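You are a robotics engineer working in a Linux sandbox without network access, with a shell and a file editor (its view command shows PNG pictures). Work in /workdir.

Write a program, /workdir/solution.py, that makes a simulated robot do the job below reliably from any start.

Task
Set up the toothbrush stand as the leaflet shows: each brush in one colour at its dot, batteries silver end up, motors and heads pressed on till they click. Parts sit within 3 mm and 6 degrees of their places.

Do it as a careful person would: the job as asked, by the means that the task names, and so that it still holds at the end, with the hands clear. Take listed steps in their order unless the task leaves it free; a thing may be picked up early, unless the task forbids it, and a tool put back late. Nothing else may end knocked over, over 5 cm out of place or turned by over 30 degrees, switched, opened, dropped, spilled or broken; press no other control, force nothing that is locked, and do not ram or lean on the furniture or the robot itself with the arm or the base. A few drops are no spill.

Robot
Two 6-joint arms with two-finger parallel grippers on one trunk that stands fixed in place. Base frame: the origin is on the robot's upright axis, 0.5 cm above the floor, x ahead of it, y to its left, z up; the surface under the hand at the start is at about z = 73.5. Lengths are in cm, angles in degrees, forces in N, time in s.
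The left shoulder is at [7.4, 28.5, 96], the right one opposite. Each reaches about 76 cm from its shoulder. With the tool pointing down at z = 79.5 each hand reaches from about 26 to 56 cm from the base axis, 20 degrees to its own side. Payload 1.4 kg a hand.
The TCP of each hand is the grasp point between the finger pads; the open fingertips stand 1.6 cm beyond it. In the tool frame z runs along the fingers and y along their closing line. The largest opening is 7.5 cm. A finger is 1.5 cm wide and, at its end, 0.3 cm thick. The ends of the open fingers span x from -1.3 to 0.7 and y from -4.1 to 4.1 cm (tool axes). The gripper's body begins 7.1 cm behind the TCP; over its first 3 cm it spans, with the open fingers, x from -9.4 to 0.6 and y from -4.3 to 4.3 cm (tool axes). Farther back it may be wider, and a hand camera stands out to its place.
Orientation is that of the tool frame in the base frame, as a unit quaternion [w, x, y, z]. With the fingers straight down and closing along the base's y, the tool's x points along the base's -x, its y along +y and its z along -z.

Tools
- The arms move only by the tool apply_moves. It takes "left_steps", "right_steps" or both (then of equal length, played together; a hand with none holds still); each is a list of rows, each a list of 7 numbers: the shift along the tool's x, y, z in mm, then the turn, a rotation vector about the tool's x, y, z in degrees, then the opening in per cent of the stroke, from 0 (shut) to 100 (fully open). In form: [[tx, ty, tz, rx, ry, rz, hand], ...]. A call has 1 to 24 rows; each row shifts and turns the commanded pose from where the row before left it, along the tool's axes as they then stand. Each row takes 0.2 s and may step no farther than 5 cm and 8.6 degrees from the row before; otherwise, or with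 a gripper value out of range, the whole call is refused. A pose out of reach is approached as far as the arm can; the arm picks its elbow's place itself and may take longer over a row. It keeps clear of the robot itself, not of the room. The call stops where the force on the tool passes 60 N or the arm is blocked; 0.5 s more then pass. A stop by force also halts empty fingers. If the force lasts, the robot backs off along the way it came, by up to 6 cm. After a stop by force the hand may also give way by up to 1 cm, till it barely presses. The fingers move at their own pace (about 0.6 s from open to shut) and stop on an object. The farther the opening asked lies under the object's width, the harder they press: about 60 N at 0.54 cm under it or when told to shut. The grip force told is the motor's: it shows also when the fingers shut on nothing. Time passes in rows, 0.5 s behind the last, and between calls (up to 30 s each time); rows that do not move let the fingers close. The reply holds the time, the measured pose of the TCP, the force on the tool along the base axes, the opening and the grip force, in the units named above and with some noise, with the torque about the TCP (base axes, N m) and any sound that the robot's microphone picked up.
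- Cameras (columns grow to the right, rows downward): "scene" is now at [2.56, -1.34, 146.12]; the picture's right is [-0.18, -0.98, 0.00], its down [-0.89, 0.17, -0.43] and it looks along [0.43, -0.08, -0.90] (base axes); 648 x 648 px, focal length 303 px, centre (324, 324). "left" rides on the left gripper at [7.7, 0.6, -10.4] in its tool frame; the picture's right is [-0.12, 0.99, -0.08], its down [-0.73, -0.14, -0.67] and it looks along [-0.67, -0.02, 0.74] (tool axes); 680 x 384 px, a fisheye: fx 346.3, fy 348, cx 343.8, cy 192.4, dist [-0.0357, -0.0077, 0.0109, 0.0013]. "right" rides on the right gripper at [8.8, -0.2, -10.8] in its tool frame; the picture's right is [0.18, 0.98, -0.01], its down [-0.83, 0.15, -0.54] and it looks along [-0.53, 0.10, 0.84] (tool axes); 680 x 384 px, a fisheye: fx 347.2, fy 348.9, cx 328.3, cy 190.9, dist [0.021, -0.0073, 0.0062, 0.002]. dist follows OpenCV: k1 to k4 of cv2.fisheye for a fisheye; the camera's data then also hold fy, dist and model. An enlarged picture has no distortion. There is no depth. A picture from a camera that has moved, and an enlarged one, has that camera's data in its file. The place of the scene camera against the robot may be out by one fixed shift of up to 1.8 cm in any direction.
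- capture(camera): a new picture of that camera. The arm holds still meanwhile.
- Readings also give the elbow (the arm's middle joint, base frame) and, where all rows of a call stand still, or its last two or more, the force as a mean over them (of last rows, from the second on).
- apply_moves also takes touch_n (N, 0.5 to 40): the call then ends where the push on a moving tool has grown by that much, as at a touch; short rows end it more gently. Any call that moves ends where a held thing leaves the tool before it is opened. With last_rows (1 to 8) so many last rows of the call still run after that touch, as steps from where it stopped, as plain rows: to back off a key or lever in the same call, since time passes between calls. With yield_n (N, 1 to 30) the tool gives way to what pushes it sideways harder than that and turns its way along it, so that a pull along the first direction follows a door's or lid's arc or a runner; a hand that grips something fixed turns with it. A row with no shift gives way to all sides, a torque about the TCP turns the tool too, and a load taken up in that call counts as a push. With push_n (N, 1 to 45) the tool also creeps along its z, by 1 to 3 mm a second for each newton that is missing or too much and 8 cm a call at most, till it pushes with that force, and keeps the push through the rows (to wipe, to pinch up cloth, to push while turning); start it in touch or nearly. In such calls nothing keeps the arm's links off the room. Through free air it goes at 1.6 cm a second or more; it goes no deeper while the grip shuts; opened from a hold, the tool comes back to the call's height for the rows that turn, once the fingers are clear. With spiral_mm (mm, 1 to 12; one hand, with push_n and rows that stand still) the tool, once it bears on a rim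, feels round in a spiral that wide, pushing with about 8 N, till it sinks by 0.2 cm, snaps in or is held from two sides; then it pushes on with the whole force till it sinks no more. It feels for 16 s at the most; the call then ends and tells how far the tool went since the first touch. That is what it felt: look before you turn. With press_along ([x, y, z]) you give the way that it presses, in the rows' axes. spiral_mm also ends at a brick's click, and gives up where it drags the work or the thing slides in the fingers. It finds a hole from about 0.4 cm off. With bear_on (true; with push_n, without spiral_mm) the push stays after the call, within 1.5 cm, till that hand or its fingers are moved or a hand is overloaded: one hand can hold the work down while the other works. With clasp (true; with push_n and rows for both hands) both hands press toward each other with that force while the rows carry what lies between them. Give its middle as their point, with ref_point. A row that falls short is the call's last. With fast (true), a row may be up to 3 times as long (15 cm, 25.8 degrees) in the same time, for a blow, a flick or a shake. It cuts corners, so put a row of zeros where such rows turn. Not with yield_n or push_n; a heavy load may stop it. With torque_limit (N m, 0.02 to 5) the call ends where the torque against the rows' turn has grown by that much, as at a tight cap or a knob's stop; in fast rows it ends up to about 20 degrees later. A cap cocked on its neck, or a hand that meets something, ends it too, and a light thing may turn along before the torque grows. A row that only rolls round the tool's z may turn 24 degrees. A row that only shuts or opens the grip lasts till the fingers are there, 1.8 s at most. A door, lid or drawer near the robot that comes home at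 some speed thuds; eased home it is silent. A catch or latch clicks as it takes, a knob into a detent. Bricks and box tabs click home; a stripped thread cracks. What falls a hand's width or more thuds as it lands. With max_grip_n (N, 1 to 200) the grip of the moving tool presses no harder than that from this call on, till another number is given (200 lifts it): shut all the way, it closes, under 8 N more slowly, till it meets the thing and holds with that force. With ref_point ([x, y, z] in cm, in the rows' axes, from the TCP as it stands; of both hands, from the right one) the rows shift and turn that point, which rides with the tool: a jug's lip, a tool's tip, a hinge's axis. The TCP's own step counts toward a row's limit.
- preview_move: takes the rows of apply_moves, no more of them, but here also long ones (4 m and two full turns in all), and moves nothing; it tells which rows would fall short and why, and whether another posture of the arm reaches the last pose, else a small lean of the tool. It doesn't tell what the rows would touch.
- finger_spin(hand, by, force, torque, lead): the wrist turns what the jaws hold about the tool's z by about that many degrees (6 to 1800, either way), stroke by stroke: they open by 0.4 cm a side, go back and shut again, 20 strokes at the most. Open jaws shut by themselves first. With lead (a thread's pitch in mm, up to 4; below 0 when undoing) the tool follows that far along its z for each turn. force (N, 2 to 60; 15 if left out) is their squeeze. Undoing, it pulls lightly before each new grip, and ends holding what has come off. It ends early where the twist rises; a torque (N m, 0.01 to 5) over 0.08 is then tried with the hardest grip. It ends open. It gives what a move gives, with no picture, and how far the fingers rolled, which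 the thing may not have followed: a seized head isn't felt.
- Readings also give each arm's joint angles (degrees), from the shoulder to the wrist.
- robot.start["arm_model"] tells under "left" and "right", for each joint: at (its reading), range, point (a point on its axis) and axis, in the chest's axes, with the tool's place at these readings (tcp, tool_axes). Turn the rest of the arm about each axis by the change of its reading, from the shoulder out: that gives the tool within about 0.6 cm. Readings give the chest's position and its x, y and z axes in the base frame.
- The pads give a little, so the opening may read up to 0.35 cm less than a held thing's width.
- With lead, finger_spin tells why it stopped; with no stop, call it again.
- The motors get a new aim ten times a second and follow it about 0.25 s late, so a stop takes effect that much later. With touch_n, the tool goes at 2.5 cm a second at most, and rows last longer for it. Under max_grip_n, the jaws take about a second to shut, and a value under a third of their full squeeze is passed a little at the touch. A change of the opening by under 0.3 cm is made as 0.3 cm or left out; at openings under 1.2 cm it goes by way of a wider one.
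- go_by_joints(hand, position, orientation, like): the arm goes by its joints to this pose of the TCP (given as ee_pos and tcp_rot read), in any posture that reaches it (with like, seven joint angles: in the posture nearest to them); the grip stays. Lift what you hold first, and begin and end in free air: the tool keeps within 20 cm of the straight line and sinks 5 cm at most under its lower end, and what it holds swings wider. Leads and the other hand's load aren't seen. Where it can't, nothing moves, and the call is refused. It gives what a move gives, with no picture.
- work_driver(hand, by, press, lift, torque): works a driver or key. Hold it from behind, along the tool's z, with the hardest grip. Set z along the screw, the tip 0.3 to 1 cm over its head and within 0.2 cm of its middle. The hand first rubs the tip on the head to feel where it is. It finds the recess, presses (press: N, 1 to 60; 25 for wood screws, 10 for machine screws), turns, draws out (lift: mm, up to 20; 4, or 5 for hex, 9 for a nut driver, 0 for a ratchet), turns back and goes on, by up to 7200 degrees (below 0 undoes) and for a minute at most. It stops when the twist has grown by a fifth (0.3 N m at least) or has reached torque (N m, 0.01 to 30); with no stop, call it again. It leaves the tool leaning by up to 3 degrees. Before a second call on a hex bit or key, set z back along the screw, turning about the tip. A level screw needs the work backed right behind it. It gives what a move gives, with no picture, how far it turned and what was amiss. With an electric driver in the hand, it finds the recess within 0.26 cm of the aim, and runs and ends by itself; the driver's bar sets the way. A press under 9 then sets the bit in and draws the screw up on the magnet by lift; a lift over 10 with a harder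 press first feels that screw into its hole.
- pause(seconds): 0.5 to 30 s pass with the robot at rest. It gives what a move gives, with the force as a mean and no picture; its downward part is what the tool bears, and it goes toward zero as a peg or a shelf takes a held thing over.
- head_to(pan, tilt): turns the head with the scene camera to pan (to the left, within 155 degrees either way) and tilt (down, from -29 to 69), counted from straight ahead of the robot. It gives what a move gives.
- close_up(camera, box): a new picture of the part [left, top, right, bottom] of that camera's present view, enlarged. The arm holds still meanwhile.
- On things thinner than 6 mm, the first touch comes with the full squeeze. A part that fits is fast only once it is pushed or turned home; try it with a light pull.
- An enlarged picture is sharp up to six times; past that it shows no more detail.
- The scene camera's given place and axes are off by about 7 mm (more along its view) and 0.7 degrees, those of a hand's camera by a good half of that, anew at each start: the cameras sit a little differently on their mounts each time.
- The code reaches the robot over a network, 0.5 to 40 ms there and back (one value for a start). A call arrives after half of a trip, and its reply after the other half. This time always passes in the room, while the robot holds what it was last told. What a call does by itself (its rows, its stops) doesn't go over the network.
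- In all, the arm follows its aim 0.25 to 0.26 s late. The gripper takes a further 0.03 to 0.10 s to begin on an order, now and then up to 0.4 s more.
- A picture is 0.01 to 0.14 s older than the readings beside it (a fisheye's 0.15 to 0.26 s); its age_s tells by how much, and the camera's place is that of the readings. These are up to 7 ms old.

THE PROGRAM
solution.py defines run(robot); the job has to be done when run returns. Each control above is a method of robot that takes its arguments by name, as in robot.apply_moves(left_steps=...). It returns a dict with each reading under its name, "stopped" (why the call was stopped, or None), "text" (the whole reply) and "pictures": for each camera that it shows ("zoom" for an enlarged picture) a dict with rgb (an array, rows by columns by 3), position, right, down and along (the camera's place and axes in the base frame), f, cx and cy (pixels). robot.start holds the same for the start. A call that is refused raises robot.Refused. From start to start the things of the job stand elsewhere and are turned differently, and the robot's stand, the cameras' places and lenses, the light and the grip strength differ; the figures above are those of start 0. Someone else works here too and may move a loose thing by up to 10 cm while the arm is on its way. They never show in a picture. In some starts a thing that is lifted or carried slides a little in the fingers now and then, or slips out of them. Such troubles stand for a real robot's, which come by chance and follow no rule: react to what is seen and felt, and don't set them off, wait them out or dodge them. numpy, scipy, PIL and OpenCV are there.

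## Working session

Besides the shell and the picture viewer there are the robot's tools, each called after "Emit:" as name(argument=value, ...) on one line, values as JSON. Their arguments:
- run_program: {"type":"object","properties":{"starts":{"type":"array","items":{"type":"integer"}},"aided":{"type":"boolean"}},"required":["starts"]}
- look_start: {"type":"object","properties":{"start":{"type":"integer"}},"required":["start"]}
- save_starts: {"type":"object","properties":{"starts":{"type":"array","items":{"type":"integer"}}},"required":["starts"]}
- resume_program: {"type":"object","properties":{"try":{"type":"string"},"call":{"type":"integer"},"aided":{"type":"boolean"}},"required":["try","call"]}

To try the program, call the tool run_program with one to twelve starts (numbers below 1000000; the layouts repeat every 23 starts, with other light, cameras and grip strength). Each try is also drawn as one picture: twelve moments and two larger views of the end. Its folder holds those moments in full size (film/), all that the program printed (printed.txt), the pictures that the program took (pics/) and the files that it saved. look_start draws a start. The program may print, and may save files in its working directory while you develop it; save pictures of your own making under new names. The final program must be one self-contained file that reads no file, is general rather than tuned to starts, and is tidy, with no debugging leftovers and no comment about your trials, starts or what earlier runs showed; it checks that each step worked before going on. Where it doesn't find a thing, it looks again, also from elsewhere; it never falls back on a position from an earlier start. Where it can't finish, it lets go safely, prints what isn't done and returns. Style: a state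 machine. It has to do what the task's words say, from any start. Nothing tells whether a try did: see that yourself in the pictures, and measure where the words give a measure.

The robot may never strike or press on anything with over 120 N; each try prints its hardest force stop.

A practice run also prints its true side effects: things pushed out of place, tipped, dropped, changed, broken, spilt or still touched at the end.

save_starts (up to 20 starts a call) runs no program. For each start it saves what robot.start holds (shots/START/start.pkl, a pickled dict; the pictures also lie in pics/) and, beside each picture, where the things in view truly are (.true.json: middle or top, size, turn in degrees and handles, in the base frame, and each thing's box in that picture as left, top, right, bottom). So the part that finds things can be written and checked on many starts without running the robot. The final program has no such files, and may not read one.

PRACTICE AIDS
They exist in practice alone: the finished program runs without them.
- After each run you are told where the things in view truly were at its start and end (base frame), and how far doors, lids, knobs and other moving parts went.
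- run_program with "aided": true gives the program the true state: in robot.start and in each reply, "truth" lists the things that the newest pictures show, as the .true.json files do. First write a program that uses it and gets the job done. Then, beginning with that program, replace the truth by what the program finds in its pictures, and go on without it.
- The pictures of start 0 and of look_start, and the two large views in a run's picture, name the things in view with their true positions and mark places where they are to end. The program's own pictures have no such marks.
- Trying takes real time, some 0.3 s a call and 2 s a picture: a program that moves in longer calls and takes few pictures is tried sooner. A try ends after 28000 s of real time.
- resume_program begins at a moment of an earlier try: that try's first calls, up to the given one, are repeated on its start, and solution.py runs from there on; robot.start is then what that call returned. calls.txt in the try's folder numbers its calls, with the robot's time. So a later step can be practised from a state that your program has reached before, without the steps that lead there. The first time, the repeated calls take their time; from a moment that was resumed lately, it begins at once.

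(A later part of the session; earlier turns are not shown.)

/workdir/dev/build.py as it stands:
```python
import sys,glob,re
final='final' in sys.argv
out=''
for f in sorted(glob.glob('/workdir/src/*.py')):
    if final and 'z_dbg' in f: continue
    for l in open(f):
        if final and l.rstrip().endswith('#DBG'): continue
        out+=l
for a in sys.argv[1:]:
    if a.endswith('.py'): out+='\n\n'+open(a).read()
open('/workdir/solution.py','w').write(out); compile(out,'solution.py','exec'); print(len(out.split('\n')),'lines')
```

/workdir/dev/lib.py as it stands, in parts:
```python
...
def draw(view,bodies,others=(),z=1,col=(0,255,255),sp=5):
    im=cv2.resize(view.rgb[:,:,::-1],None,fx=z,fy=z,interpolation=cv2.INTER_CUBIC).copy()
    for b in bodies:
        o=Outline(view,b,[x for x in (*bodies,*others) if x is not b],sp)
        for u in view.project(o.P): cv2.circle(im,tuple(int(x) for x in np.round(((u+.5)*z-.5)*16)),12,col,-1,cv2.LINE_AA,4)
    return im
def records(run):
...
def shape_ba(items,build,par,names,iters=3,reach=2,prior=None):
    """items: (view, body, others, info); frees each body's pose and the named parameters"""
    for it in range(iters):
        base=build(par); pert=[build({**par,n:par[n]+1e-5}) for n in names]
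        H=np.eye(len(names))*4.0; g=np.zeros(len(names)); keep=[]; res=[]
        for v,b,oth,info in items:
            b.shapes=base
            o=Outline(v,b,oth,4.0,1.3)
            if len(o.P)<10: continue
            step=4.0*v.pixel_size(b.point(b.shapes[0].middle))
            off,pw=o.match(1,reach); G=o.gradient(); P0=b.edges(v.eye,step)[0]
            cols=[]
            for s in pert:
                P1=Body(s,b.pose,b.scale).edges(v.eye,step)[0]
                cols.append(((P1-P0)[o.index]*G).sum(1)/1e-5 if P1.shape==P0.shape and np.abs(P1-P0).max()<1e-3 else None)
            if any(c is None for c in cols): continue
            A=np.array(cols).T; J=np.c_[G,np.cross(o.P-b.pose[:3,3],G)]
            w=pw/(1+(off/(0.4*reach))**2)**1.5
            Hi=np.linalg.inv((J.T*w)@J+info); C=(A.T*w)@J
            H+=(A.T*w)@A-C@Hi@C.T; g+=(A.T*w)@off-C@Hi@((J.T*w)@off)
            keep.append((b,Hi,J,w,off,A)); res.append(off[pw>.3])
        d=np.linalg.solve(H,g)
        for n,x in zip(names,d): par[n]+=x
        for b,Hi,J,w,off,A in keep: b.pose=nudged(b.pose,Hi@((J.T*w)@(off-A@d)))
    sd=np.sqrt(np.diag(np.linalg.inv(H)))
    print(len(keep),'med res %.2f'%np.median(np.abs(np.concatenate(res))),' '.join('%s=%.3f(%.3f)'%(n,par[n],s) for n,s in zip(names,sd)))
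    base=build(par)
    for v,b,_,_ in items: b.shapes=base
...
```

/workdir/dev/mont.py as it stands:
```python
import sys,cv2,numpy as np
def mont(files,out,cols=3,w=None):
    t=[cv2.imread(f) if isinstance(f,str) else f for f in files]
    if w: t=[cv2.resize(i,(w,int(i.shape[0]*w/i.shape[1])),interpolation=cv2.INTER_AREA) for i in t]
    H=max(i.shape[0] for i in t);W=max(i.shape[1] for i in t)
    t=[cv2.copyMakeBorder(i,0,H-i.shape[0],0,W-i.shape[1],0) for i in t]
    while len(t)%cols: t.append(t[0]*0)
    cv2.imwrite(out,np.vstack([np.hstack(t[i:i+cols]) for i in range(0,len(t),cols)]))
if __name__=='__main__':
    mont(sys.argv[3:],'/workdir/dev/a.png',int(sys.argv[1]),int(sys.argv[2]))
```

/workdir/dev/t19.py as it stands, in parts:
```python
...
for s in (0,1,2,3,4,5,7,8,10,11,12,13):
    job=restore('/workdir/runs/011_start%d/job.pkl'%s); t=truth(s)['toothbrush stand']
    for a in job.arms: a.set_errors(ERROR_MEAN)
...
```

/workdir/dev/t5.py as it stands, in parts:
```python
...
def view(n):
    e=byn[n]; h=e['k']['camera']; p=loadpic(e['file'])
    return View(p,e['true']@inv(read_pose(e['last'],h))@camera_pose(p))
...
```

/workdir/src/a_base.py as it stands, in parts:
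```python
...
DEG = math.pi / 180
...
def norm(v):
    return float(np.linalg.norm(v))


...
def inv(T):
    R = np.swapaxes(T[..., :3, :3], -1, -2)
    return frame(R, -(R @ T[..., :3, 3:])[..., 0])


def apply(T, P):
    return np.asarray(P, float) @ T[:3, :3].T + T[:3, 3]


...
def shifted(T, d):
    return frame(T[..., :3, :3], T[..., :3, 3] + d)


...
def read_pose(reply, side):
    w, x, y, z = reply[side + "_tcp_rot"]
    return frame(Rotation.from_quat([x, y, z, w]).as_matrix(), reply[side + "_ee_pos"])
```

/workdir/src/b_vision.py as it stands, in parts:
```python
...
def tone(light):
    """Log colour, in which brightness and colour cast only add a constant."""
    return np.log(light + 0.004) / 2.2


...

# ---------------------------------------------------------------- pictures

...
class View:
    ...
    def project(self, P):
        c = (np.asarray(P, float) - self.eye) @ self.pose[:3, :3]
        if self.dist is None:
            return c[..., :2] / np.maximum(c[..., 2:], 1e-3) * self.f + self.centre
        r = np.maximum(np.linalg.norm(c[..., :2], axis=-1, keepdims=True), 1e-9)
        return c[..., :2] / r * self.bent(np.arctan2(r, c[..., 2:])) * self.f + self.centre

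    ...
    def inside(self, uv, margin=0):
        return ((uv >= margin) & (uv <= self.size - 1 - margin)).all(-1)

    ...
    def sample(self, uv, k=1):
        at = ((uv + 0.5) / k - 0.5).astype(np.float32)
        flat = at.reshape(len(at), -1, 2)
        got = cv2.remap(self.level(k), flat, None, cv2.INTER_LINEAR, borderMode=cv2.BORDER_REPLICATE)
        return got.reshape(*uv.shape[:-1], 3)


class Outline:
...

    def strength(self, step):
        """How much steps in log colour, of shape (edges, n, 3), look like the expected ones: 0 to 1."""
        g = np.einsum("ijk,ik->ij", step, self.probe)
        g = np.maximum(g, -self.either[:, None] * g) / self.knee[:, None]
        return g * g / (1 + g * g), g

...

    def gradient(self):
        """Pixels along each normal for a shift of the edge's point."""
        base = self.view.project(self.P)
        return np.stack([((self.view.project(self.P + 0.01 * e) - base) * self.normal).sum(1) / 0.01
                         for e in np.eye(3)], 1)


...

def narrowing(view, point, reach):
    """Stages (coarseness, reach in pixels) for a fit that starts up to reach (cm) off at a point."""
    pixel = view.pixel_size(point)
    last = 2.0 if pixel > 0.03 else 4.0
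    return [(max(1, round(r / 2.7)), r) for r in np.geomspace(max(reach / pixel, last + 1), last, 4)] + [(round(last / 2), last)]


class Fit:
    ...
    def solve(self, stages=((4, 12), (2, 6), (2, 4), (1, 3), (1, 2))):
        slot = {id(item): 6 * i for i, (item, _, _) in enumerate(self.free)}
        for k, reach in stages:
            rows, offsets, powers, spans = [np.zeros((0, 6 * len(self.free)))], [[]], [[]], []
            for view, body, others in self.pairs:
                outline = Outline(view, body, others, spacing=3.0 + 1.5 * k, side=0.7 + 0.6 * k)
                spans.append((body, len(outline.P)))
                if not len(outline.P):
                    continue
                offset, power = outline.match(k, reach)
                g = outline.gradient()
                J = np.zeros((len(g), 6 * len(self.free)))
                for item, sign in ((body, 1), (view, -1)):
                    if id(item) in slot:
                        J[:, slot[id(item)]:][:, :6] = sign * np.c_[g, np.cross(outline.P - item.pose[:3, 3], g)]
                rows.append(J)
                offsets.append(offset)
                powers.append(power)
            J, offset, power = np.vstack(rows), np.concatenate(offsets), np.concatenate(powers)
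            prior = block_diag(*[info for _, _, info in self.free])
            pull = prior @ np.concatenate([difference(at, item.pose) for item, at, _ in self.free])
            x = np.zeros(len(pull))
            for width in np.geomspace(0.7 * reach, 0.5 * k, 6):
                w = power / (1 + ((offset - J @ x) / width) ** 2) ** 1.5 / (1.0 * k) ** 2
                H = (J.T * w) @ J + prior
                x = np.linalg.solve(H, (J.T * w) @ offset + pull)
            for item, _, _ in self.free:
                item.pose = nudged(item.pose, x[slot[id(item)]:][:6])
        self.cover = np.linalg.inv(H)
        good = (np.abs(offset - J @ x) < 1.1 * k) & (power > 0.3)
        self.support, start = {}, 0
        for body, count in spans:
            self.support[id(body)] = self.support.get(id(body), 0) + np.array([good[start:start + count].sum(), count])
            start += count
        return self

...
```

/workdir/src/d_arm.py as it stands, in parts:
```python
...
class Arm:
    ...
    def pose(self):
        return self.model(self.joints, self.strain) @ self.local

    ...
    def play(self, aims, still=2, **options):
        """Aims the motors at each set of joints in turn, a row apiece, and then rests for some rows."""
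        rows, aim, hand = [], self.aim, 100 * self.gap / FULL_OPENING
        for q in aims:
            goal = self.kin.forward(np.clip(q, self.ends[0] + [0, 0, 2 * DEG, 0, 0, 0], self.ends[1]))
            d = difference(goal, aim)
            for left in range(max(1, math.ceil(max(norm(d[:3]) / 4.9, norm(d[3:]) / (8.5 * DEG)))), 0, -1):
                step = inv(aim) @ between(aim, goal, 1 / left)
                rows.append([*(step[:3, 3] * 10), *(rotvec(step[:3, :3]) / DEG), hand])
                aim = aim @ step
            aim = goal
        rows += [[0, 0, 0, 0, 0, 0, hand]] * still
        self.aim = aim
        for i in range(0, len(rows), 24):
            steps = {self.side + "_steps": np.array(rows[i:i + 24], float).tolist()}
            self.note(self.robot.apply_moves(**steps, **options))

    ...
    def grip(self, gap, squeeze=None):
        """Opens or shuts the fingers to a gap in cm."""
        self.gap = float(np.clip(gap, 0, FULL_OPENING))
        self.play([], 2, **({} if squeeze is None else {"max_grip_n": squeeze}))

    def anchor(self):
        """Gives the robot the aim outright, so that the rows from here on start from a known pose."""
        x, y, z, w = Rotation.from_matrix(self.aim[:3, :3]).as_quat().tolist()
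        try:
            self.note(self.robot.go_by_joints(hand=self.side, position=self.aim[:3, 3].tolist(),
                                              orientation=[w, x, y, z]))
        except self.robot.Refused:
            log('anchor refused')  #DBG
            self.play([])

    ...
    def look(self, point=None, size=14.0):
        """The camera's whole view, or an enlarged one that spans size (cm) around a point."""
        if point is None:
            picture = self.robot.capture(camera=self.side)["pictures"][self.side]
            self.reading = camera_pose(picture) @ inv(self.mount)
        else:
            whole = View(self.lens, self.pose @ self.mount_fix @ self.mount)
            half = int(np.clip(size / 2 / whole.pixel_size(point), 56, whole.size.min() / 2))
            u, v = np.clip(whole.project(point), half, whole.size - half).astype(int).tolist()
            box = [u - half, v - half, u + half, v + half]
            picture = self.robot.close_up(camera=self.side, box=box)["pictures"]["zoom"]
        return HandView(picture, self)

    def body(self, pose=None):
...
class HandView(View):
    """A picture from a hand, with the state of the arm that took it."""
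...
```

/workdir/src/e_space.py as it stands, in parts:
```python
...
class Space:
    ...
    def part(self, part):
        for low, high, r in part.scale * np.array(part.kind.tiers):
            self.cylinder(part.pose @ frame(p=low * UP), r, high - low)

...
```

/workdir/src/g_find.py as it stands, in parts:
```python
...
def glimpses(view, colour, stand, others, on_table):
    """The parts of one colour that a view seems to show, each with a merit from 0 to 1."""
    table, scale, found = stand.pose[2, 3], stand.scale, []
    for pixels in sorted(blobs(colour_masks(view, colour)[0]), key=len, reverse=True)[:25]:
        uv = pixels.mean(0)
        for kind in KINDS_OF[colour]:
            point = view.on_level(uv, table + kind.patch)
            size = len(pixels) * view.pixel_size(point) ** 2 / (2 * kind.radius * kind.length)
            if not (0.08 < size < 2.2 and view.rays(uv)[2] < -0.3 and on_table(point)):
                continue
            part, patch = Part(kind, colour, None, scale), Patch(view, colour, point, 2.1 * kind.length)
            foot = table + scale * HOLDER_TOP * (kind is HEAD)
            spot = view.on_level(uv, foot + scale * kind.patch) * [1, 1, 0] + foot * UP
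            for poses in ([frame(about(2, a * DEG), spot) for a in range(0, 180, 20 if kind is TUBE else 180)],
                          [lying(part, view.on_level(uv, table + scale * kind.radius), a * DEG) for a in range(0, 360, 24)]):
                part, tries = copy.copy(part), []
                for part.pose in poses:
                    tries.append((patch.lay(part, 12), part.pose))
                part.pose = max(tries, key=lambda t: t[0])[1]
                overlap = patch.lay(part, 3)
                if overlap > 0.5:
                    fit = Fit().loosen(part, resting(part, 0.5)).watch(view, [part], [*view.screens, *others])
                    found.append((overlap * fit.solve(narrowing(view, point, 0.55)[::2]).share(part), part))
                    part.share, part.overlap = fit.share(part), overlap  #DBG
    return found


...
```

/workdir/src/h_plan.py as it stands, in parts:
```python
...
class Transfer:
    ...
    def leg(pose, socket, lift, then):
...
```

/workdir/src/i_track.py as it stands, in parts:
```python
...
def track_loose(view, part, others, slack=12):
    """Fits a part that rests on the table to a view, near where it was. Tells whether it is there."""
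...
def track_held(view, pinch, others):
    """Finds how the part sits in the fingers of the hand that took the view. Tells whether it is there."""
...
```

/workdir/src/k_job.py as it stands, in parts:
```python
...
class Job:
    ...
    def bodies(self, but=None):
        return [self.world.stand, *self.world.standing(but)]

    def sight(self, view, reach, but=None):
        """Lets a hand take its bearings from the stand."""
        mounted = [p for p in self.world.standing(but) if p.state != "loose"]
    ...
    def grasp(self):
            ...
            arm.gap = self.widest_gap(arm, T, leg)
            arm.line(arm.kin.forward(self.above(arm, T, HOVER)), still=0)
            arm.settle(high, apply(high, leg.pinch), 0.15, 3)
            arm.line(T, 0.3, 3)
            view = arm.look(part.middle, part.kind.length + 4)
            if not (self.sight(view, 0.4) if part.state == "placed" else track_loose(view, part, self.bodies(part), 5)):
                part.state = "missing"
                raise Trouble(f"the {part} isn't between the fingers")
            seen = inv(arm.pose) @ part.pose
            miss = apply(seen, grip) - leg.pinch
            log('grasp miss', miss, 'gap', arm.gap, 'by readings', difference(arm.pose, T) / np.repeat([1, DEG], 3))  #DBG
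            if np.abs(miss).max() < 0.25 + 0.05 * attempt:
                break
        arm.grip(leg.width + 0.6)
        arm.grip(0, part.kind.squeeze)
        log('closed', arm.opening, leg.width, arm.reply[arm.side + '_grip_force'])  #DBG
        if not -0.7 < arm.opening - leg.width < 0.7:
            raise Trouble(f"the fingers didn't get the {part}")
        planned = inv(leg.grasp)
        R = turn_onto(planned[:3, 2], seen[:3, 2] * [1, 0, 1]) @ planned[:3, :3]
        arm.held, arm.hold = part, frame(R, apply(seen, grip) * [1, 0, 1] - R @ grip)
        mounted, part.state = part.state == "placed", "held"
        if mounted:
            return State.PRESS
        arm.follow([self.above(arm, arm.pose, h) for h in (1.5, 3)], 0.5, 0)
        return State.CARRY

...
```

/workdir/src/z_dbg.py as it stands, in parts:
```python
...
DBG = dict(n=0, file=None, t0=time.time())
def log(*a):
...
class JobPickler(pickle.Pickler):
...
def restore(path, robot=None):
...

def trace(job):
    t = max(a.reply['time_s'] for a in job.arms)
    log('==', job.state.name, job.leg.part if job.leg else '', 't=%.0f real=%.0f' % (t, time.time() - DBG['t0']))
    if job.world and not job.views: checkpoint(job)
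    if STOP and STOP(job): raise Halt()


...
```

View /workdir/dev/a.png

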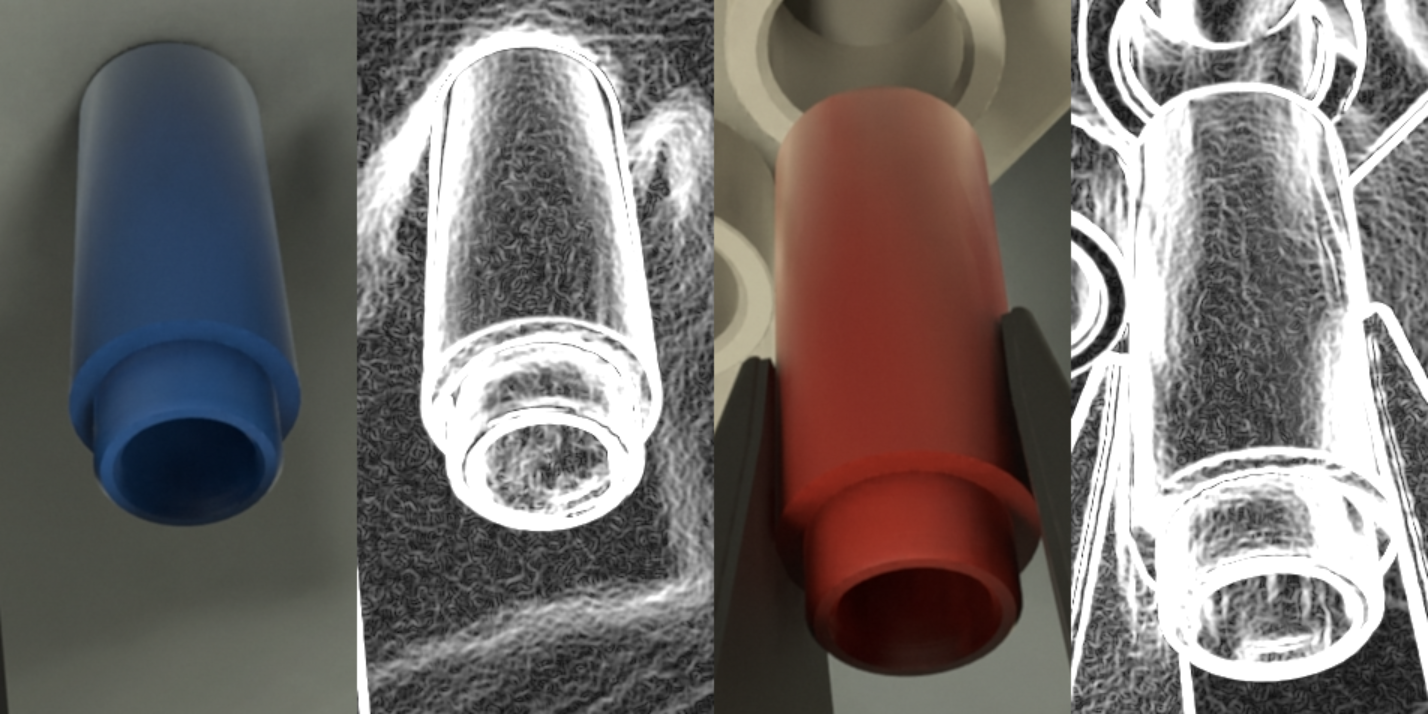

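```bash
cd /workdir && cp src/b_vision.py dev/b_vision_old.txt && python3 - <<'EOF'
p='/workdir/src/b_vision.py'; s=open(p).read()
a=s.index('    def strength(self, step):'); b=s.index('    def gradient(self):')
s=s[:a]+'''    def likeness(self, step):
        """How much steps in log colour, of shape (edges, n, 3), look like the expected ones; 1 is a fair likeness."""
        g = np.einsum("ijk,ik->ij", step, self.probe)
        return np.maximum(g, -self.either[:, None] * g) / self.knee[:, None]

    def scores(self, uv, k):
        """The edges' mean strength, 0 to 1, for each of many placements; uv has the shape (edges, placements, 2)."""
        across = 1.2 * k * self.normal[:, None]
        g = self.likeness(tone(self.view.sample(uv + across, k)) - tone(self.view.sample(uv - across, k)))
        return (g * g / (1 + g * g) * self.view.inside(uv)).mean(0)

    def match(self, k, reach):
        """The offsets along each normal to the three likeliest edges within reach pixels, and their strengths.
        Gloss washes a part's colour out toward its rim, so a sharp step of any colour counts for something."""
        count = math.ceil(reach / k * 2) + 10
        offsets = np.arange(-count, count + 1) * k / 2
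        line = self.view.project(self.P)[:, None] + offsets[:, None] * self.normal[:, None]
        along = self.normal[:, None, ::-1] * [1.5 * k, -1.5 * k]
        rgb = sum(self.view.sample(line + s * along, k) for s in (-1, 0, 1)) / 3
        steps, rises = (a[:, 4:] - a[:, :-4] for a in (tone(rgb), rgb))
        step, sizes = steps[:, 6:-6], np.linalg.norm(steps, axis=2) + 1e-6
        size = sizes[:, 6:-6]
        sharp = 1 - sum(np.clip((step * s).sum(2) / size ** 2, 0, 1) for s in (steps[:, :-12], steps[:, 12:])) / 2
        grain = 0.02 + 2 * np.percentile(sizes, 15)
        g = np.maximum(self.likeness(step) * np.minimum(1.3 * sharp, 1), 1.2 * np.tanh((sharp * size / grain) ** 2 / 2))
        power = g * g / (1 + g * g) * (size >= sizes[:, 5:-7]) * (size > sizes[:, 7:-5])
        rows, best = np.arange(len(g))[:, None], np.argsort(-power * np.exp(-0.5 * (offsets[8:-8] / reach) ** 2))[:, :3]
        slope = np.einsum("ijlk,ijk->ijl", rises[rows[..., None], best[..., None] + np.arange(3, 10)], rises[rows, best + 6])
        top = slope[..., 1:-1].argmax(2)
        a, b, c = (slope[rows, range(3), top + i] for i in range(3))
        fine = np.clip((c - a) / np.maximum(2 * (2 * b - a - c), 1e-9), -1, 1)
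        return offsets[best + 8] + (top - 2 + fine) * k / 2, power[rows, best]

'''+s[b:]
s=s.replace("[np.zeros((0, 6 * len(self.free)))], [[]], [[]], []","[np.zeros((0, 6 * len(self.free)))], [np.zeros((0, 3))], [np.zeros((0, 3))], []")
s=s.replace('''            J, offset, power = np.vstack(rows), np.concatenate(offsets), np.concatenate(powers)
''','''            J, offsets, powers = np.vstack(rows), np.vstack(offsets), np.vstack(powers)
''')
s=s.replace('''                w = power / (1 + ((offset - J @ x) / width) ** 2) ** 1.5 / (1.0 * k) ** 2
''','''                near = (1 + ((offsets - (J @ x)[:, None]) / width) ** 2) ** -1.5
                pick = range(len(J)), (near * powers ** 2).argmax(1)
                offset, power, w = offsets[pick], powers[pick], (near * powers)[pick] / k ** 2
''')
s=s.replace('''    last = 2.0 if pixel > 0.03 else 4.0
    return [(max(1, round(r / 2.7)), r) for r in np.geomspace(max(reach / pixel, last + 1), last, 4)] + [(round(last / 2), last)]''','''    last = 2.0 if pixel > 0.03 else 3.0
    return [(1 if r < 5 else 2, r) for r in np.geomspace(max(reach / pixel, last + 1), last, 4)]''')
s=s.replace("good = (np.abs(offset - J @ x) < 1.1 * k) & (power > 0.3)","good = (np.abs(offset - J @ x) < 0.55 * reach) & (power > 0.3)")
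open(p,'w').write(s)
p='/workdir/src/g_find.py'; s=open(p).read()
s=s.replace("narrowing(view, point, 0.55)[::2]","narrowing(view, point, 0.55, 3)")
open(p,'w').write(s)
p='/workdir/src/b_vision.py'; s=open(p).read()
s=s.replace("def narrowing(view, point, reach):","def narrowing(view, point, reach, count=4):").replace("last + 1), last, 4)]","last + 1), last, count)]")
open(p,'w').write(s)
EOF
cat >> dev/lib.py <<'EOF'
_recs={}
def at(run,n,ck=None):
    """the job as of the last checkpoint before call n, with the arm set to call n, and the view of that call"""
    run=run if run.startswith('/') else glob.glob('/workdir/runs/'+run)[0]
    if run not in _recs: _recs[run]={e['n']:e for e in records(run)}
    L=_recs[run]; cks=sorted(int(f.split('ck_')[1][:-4]) for f in glob.glob(run+'/ck/*.pkl'))
    job=restore(run+'/ck/ck_%d.pkl'%(ck or max(c for c in cks if c<n))); e=L[n]
    arm=job.arms[e['k']['camera']=='right']
    m=max(i for i in L if i<n and L[i]['name'] in('apply_moves','go_by_joints') and L[i]['r'] and (arm.side+'_steps' in L[i]['k'] or L[i]['k'].get('hand')==arm.side))
    arm.reply=L[m]['r']; arm.reading=read_pose(arm.reply,arm.side); arm.aim=e.get('aims',{}).get(arm.side,arm.reading)
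    if arm.held: arm.held.pose=arm.pose@arm.hold
    pic=dict(list(e['r']['pictures'].values())[0],rgb=cv2.imread(e['file'])[:,:,::-1].copy())
    return job,HandView(pic,arm)
def show(*a): pass
def tile(ims,cols,w):
    ims=[cv2.resize(i,(w,w*i.shape[0]//i.shape[1]),interpolation=cv2.INTER_AREA) for i in ims]; h=max(i.shape[0] for i in ims)
    ims=[np.pad(i,((0,h-i.shape[0]),(0,0),(0,0))) for i in ims]; ims+=[ims[0]*0]*(-len(ims)%cols)
    cv2.imwrite('/workdir/dev/a.png',np.vstack([np.hstack(ims[i:i+cols]) for i in range(0,len(ims),cols)]))
U=np.repeat([1,DEG],3)
EOF
cat > dev/t30.py <<'EOF'
exec(open('/workdir/dev/lib.py').read())
ims=[]; rng=np.random.default_rng(0)
for n in (60,64,69,73):
    job,v=at('012_start10',n); p=job.leg.part; P=p.pose
    for i in range(3):
        p.pose=shifted(P,rng.normal(size=3)*.2*(i>0)); track_loose(v,p,job.bodies(p)); print('   ',p.pose[:3,3],job.world.table)
    ims.append(draw(v,[p],v.screens,sp=8))
for n in (80,85,95,100):
    job,v=at('012_start10',n,76); p=job.leg.part; job.sight(v,1.0)
    track_held(v,job.leg.pinch,job.bodies()); ims.append(draw(v,[p],v.screens,sp=8))
tile([i[100:,170:500] for i in ims[1:5]+ims[-1:]],5,330)
EOF
python3 dev/t30.py
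```

```text
Traceback (most recent call last):
  File "/workdir/dev/t30.py", line 4, in <module>
    job,v=at('012_start10',n); p=job.leg.part; P=p.pose
                                 ^^^^^^^^^^^^
AttributeError: 'NoneType' object has no attribute 'part'
```

View /workdir/dev/a.png

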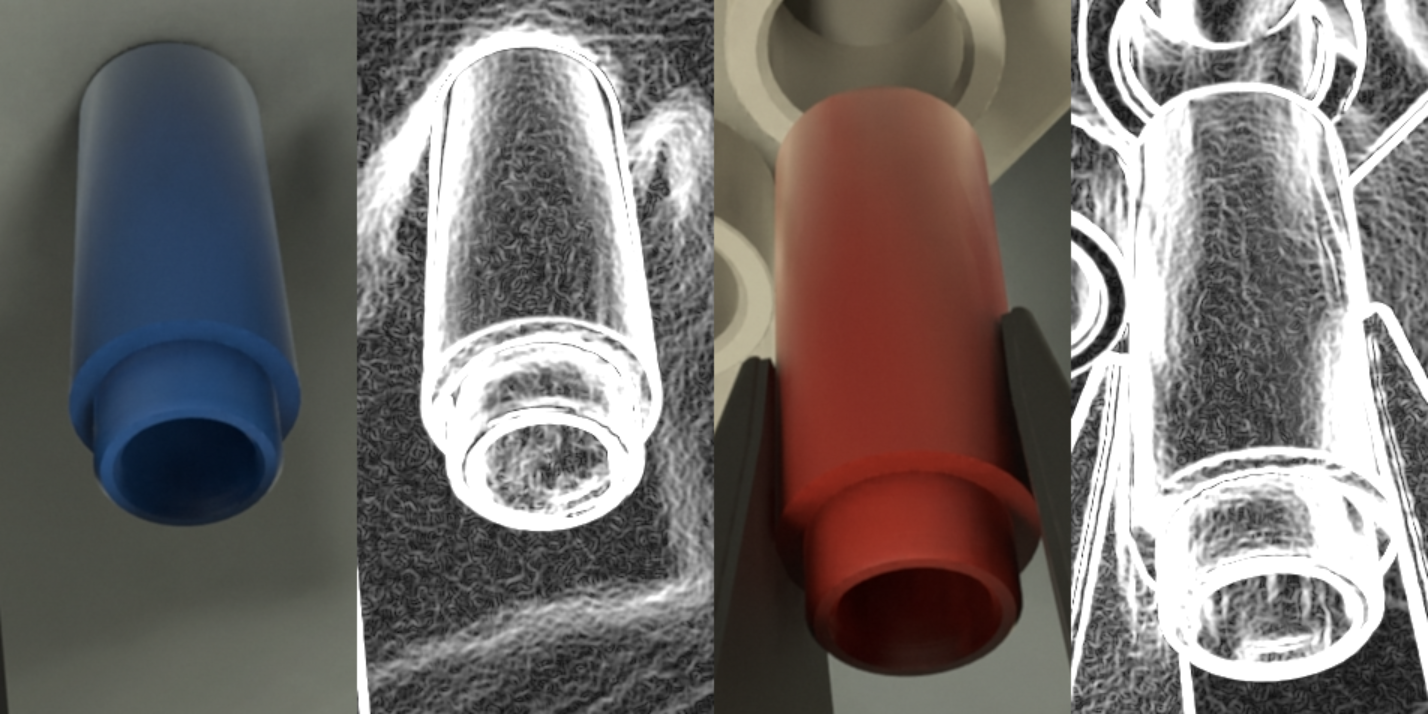

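```bash
cd /workdir && sed -i "s/job,v=at('012_start10',n); p=job.leg.part; P=p.pose/job,v=at('012_start10',n,60 if n<65 else 69); p=job.leg.part; P=p.pose; P[2,3]=job.world.table/" dev/t30.py && python3 dev/t30.py
```

```text
[0] loose blue handle 0.86 0.95 [-0.04  0.08  0.37  0.4  -0.25  3.27]
    [26.15 38.33 73.64] 73.26832649735331
[0] loose blue handle 0.85 0.95 [-0.06  0.19  0.3   0.42 -0.25  3.3 ]
    [26.15 38.33 73.64] 73.26832649735331
[0] loose blue handle 0.86 0.95 [-0.3  -0.11  0.5   0.39 -0.25  3.19]
    [26.15 38.33 73.63] 73.26832649735331
[0] loose blue handle 0.90 0.96 [-0.03  0.1   0.31  0.53 -0.31  4.79]
    [26.16 38.35 73.58] 73.26832649735331
[0] loose blue handle 0.92 0.95 [ 0.44  0.15  0.56  0.52 -0.31  4.7 ]
    [26.16 38.35 73.58] 73.26832649735331
[0] loose blue handle 0.89 0.95 [ 0.12  0.21  0.38  0.53 -0.31  4.37]
    [26.16 38.35 73.58] 73.26832649735331
[0] loose red handle 0.96 0.94 [-0.   -0.14  0.59  0.45 -0.21  4.48]
    [53.84 43.24 73.85] 73.26832649735331
[0] loose red handle 0.95 0.94 [-0.28 -0.    0.52  0.46 -0.22  4.33]
    [53.84 43.24 73.86] 73.26832649735331
[0] loose red handle 0.96 0.95 [-0.18 -0.16  0.73  0.44 -0.21  4.42]
    [53.84 43.24 73.85] 73.26832649735331
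[0] loose red handle 0.94 0.95 [-0.   -0.14  0.48  0.43 -0.21  3.77]
    [53.83 43.24 73.75] 73.26832649735331
[0] loose red handle 0.94 0.96 [ 0.2  -0.1   0.51  0.43 -0.21  3.85]
    [53.83 43.24 73.75] 73.26832649735331
[0] loose red handle 0.96 0.96 [-0.11 -0.18  0.41  0.44 -0.21  3.82]
    [53.83 43.24 73.75] 73.26832649735331
[0] stand 987 1262 [ 0.1  -0.01 -0.2   0.11  0.19  0.23]
[0] held red handle 0.90 [-0.15  0.02 -0.4   0.21 -0.66  0.  ]
[0] stand 990 1250 [ 0.11  0.03 -0.11  0.03  0.    0.12]
[0] held red handle 0.91 [-0.16  0.02 -0.41  0.25 -0.61 -0.01]
[0] stand 988 1236 [ 0.1   0.   -0.1   0.07 -0.05  0.14]
[0] held red handle 0.92 [-0.14  0.02 -0.4   0.25 -0.51 -0.01]
[0] stand 1125 1510 [ 0.03 -0.17 -0.07  0.04  0.09 -0.06]
[0] held red handle 0.93 [-0.09  0.01 -0.47  0.26 -0.79 -0.01]
```

```bash
cd /workdir && cat > dev/t31.py <<'EOF'
exec(open('/workdir/dev/lib.py').read())
L={e['n']:e for e in records('runs/012_start10')}
for n in list(range(57,64))+list(range(70,81)):
    e=L[n]; r=e['r']; P=r.get('left_ee_pos'); pic=list(r['pictures'].values())
    print(n,e['name'],len(e['k'].get('left_steps',[])),r.get('time_s'),P,r.get('left_opening'),pic and (pic[0]['position'],pic[0].get('age_s')))
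print(L[75]['r']['text']); print(L[73]['r']['text']); print(L[73]['r'].keys())
EOF
python3 dev/t31.py
```

```text
57 apply_moves 0 118.4 [26.84, 31.51, 97.12] 7.5 []
58 apply_moves 24 153.8 [26.18, 38.06, 89.8] 5.7 []
59 apply_moves 6 155.5 [26.35, 38.37, 85.07] 5.7 []
60 close_up 0 None None None (array([23.12, 29.36, 95.05]), 0.186)
61 apply_moves 3 156.8 [26.43, 37.97, 83.67] 5.7 []
62 apply_moves 9 159.1 [26.58, 37.98, 82.08] 5.7 []
63 apply_moves 9 161.4 [26.39, 38.14, 78.67] 5.7 []
70 apply_moves 4 170.7 [54.04, 42.97, 82.56] 5.7 []
71 apply_moves 9 173.0 [54.38, 43.19, 82.37] 5.7 []
72 apply_moves 9 175.3 [54.43, 43.01, 78.87] 5.7 []
73 close_up 0 None None None (array([50.91, 33.15, 87.93]), 0.202)
74 apply_moves 2 176.6 [54.29, 42.98, 78.54] 3.09 []
75 apply_moves 2 177.9 [54.28, 43.01, 78.53] 2.41 []
76 apply_moves 5 179.4 [53.98, 43.11, 80.41] 2.41 []
77 apply_moves 24 184.8 [39.39, 8.69, 85.16] 2.41 []
78 apply_moves 3 185.9 [39.35, 8.72, 85.12] 2.41 []
79 close_up 0 None None None (array([31.86, 16.13, 94.05]), 0.208)
80 close_up 0 None None None (array([31.86, 16.13, 94.05]), 0.202)
time_s: 177.9
left_ee_pos: [54.28, 43.01, 78.53]
left_tcp_rot: [0.078, -0.634, 0.768, 0.045]
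left_wrist_force: [-1.1, -0.3, 3.4]
left_mean force: [-0.26, 0.23, 2.57]
left_wrist_torque: [0.01, 0.05, 0.01]
left_opening: 2.41
left_grip_force: 27.6
left_joint angles: [-16.7, 60.2, 0.0, 57.6, 56.0, 98.3, 62.0]
left_elbow: [29.89, 37.2, 109.09]
right_ee_pos: [26.31, -32.05, 96.78]
right_tcp_rot: [0.091, -0.628, 0.769, 0.077]
right_wrist_force: [3.1, -0.6, 2.0]
right_mean force: [3.2, 0.25, 1.84]
right_wrist_torque: [-0.06, 0.06, 0.06]
right_opening: 7.5
right_grip_force: 0.0
right_joint angles: [-4.9, -15.1, 0.0, 119.1, 74.7, 76.3, -83.2]
right_elbow: [1.1, -29.58, 121.5]
left joints allow a turn about the tool's z of: [180.0, -50.0]
chest position: [-0.01, 0.0, 96.01]
chest axes: [[1.0, 0.0, 0.0], [0.0, 1.0, 0.0], [0.0, 0.0, 1.0]]
2.35 times; it has an f, cx and cy of its own
dict_keys(['stopped', 'text', '2.35 times; it has an f, cx and cy of its own', 'truth', 'pictures'])
```

View /workdir/dev/a.png

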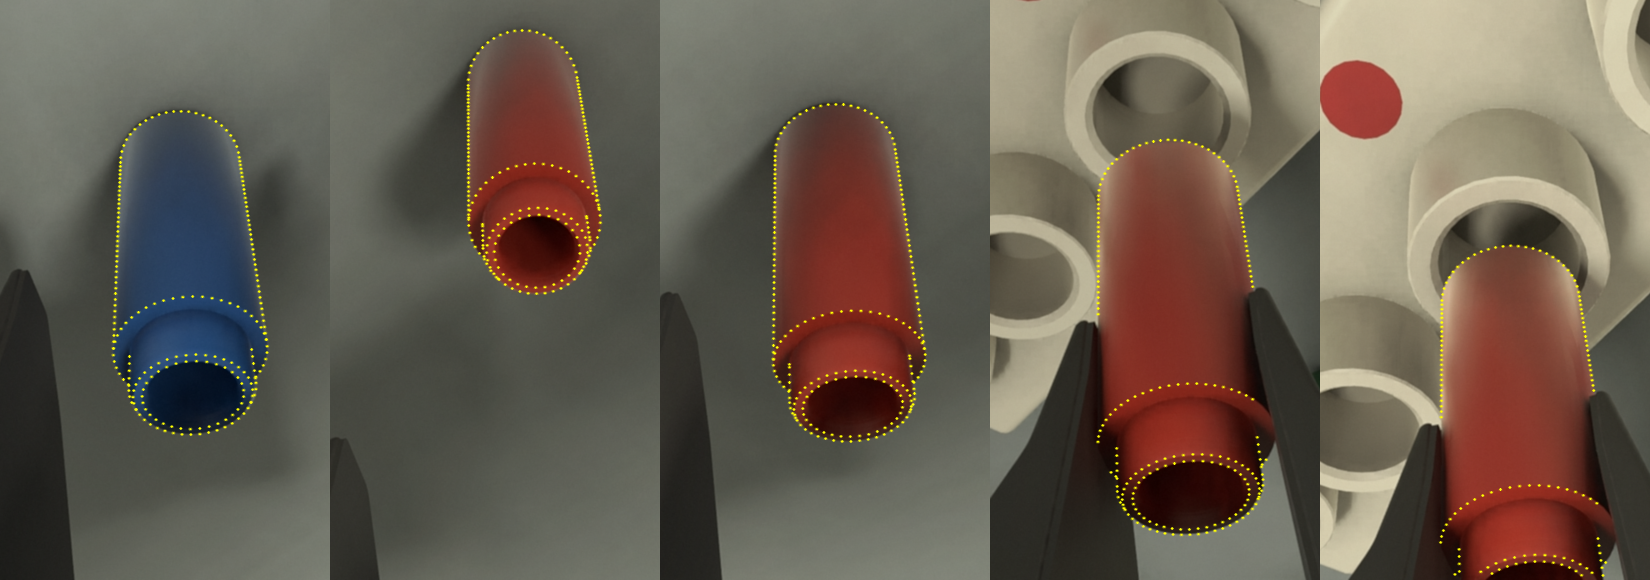

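```bash
cd /workdir && cat > dev/ed.py <<'EOF'
def sub(f,*pairs):
    import glob
    p=glob.glob('/workdir/src/%s*.py'%f)[0]; s=open(p).read()
    for a,b in zip(pairs[::2],pairs[1::2]):
        assert s.count(a)==1,(s.count(a),a)
        s=s.replace(a,b)
    open(p,'w').write(s)
def block(f,start,end,new):
    import glob
    p=glob.glob('/workdir/src/%s*.py'%f)[0]; s=open(p).read()
    assert s.count(start)==1,(s.count(start),start)
    a=s.index(start); b=s.index(end,a+len(start)) if end else len(s)
    open(p,'w').write(s[:a]+new+s[b:])
EOF
python3 - <<'EOF'
exec(open('/workdir/dev/ed.py').read())
sub('k','''            seen = inv(arm.pose) @ part.pose
            miss = apply(seen, grip) - leg.pinch''','''            miss = apply(inv(arm.pose) @ part.pose, grip) - leg.pinch''',
'''        planned = inv(leg.grasp)
''','''        planned, seen = inv(leg.grasp), inv(arm.pose) @ part.pose
''')
sub('d','''        return HandView(picture, self)
''','''        snap(self, picture)  #DBG
        return HandView(picture, self)
''','''        self.play([], 2, **({} if squeeze is None else {"max_grip_n": squeeze}))
''','''        q = self.joints  #DBG
        self.play([], 2, **({} if squeeze is None else {"max_grip_n": squeeze}))
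        if np.abs(self.joints - q).max() > 0.1 * DEG: log('creep', gap, (self.joints - q) / DEG, self.strain / DEG)  #DBG
''')
sub('z','''def trace(job):
''','''def snap(arm, picture):
    d = norm((arm.reading @ arm.mount)[:3, 3] - picture['position'])
    if d > 0.04: log('moved before picture', d)
    job = DBG.get('job')
    if job and job.world and not job.views:
        with open('ck/v_%d.pkl' % DBG['n'], 'wb') as f:
            p = JobPickler(f, 4); p.light = True; p.dump(job)


def trace(job):
    DBG['job'] = job
''')
s=open('/workdir/dev/lib.py').read()
a=s.index('def at(run'); b=s.index('def show(')
s=s[:a]+'''def at(run,n):
    """the job at the picture call n, and the view of that call"""
    run=run if run.startswith('/') else glob.glob('/workdir/runs/'+run)[0]
    if run not in _recs: _recs[run]={e['n']:e for e in records(run)}
    job=restore(run+'/ck/v_%d.pkl'%n); e=_recs[run][n]
    arm=job.arms[e['k']['camera']=='right']
    pic=dict(list(e['r']['pictures'].values())[0],rgb=cv2.imread(e['file'])[:,:,::-1].copy())
    return job,HandView(pic,arm)
'''+s[b:]
s=s.replace("off,pw=o.match(1,reach);","off,pw=o.match(1,reach); pk=range(len(off)),(pw**2/(1+(off/(.4*reach))**2)**1.5).argmax(1); off,pw=off[pk],pw[pk];")
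open('/workdir/dev/lib.py','w').write(s)
EOF
cat > dev/x.py <<'EOF'
STOP = None
EOF
python3 dev/build.py dev/x.py
```

```text
2238 lines
```

Emit:
run_program(starts=[6,10], aided=true)

```text
start 6: the program ran to its end; ended at 337 s after 162 calls; force stops 0; side effects: brushes green handle on the floor; picture: runs/013_start6/film.png
truly, at the start (base frame, cm): toothbrush stand middle [44.9, 0.6, 75.6], turned -89.0 degrees; blue brush handle middle [46.1, 38.4, 77.2], turned -179.0 degrees; battery middle [56.5, -9.5, 76.0], turned 152.0 degrees; red brush handle middle [31.0, 11.6, 77.2], turned 131.0 degrees; battery middle [33.7, -37.1, 76.0], turned 107.0 degrees; green brush handle middle [46.6, 18.9, 77.2], turned -134.0 degrees; battery middle [61.2, -15.6, 76.0], turned -111.0 degrees; yellow rinsing beaker middle [55.6, -0.2, 77.9], turned -4.0 degrees; teal toothpaste tube middle [45.0, -37.4, 79.4], turned -35.0 degrees; blue brush motor middle [60.2, 25.5, 74.8], turned -174.0 degrees; blue brush head middle [54.8, -29.5, 77.5], turned -99.0 degrees; red brush motor middle [45.0, 29.5, 74.8], turned -150.0 degrees; red brush head middle [54.5, -26.1, 77.5], turned -99.0 degrees; green brush motor middle [60.7, 37.0, 74.8], turned -102.0 degrees; green brush head middle [55.8, -32.2, 77.5], turned -95.0 degrees; spares holder middle [53.7, -29.8, 74.6], turned -84.0 degrees
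truly, at the end (base frame, cm): toothbrush stand middle [44.9, 0.6, 75.6], turned -89.0 degrees; blue brush handle middle [45.2, 5.3, 78.8], turned 153.0 degrees; battery middle [56.5, -9.5, 76.0], turned 152.0 degrees; red brush handle middle [45.2, -0.6, 78.8], turned 121.0 degrees; battery middle [33.7, -37.1, 76.0], turned 107.0 degrees; green brush handle middle [82.5, -7.3, 0.8], turned -150.0 degrees; battery middle [61.2, -15.6, 76.0], turned -111.0 degrees; yellow rinsing beaker middle [55.6, -0.2, 77.9], turned -4.0 degrees; teal toothpaste tube middle [45.0, -37.4, 79.4], turned -35.0 degrees; blue brush motor middle [60.2, 25.5, 74.8], turned -174.0 degrees; blue brush head middle [54.8, -29.5, 77.5], turned -99.0 degrees; red brush motor middle [45.0, 29.5, 74.8], turned -150.0 degrees; red brush head middle [54.5, -26.1, 77.5], turned -99.0 degrees; green brush motor middle [60.7, 37.0, 74.8], turned -102.0 degrees; green brush head middle [55.8, -32.2, 77.5], turned -95.0 degrees; spares holder middle [53.7, -29.8, 74.6], turned -84.0 degrees
insert: the green handle didn't go in
Not done: blue motor, blue head, red motor, red head, green handle, green motor, green head, battery, battery, battery, tube, beaker

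start 10: the program ran to its end; ended at 561 s after 288 calls; force stops 0; side effects: brushes cell0 is still touched; picture: runs/013_start10/film.png
truly, at the start (base frame, cm): toothbrush stand middle [39.2, 10.1, 75.1], turned -85.0 degrees; blue brush handle middle [26.8, 37.9, 76.5], turned 23.0 degrees; battery middle [45.5, -30.7, 75.5], turned 51.0 degrees; red brush handle middle [54.4, 42.9, 76.5], turned -155.0 degrees; battery middle [42.9, -35.4, 75.5], turned 43.0 degrees; green brush handle middle [52.3, 3.8, 76.5], turned -76.0 degrees; battery middle [62.8, -25.2, 75.5], turned -41.0 degrees; yellow rinsing beaker middle [25.4, -3.3, 77.2], turned 4.0 degrees; teal toothpaste tube middle [33.9, -18.7, 78.6], turned -173.0 degrees; blue brush motor middle [37.5, 30.5, 74.4], turned -88.0 degrees; blue brush head middle [53.3, -16.3, 76.9], turned -109.0 degrees; red brush motor middle [51.3, 14.8, 74.4], turned 73.0 degrees; red brush head middle [51.9, -20.3, 76.9], turned -109.0 degrees; green brush motor middle [45.8, 44.2, 76.5], turned -102.0 degrees; green brush head middle [54.7, -12.2, 76.9], turned -109.0 degrees; toothbrush leaflet middle [71.0, 10.1, 87.5], turned -88.0 degrees
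truly, at the end (base frame, cm): toothbrush stand middle [39.2, 10.1, 75.1], turned -85.0 degrees; blue brush handle middle [39.1, 14.4, 78.0], turned -81.0 degrees; battery middle [40.5, 4.0, 83.8], turned 81.0 degrees; red brush handle middle [39.6, 9.0, 78.0], turned -166.0 degrees; battery middle [42.9, -35.4, 75.5], turned 43.0 degrees; green brush handle middle [40.1, 3.7, 78.0], turned -79.0 degrees; battery middle [62.8, -25.2, 75.5], turned -41.0 degrees; yellow rinsing beaker middle [25.4, -3.3, 77.2], turned 4.0 degrees; teal toothpaste tube middle [33.9, -18.7, 78.6], turned -173.0 degrees; blue brush motor middle [37.5, 30.5, 74.4], turned -88.0 degrees; blue brush head middle [53.3, -16.3, 76.9], turned -109.0 degrees; red brush motor middle [51.3, 14.8, 74.4], turned 73.0 degrees; red brush head middle [51.9, -20.3, 76.9], turned -109.0 degrees; green brush motor middle [45.8, 44.2, 76.5], turned -102.0 degrees; green brush head middle [54.7, -12.2, 76.9], turned -109.0 degrees; spares holder middle [50.8, -15.4, 74.2], turned -109.0 degrees
insert: the red handle didn't go in
insert: the battery didn't go in
insert: the battery didn't go in
insert: the battery didn't go in
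insert: the battery didn't go in
insert: the battery didn't go in
```

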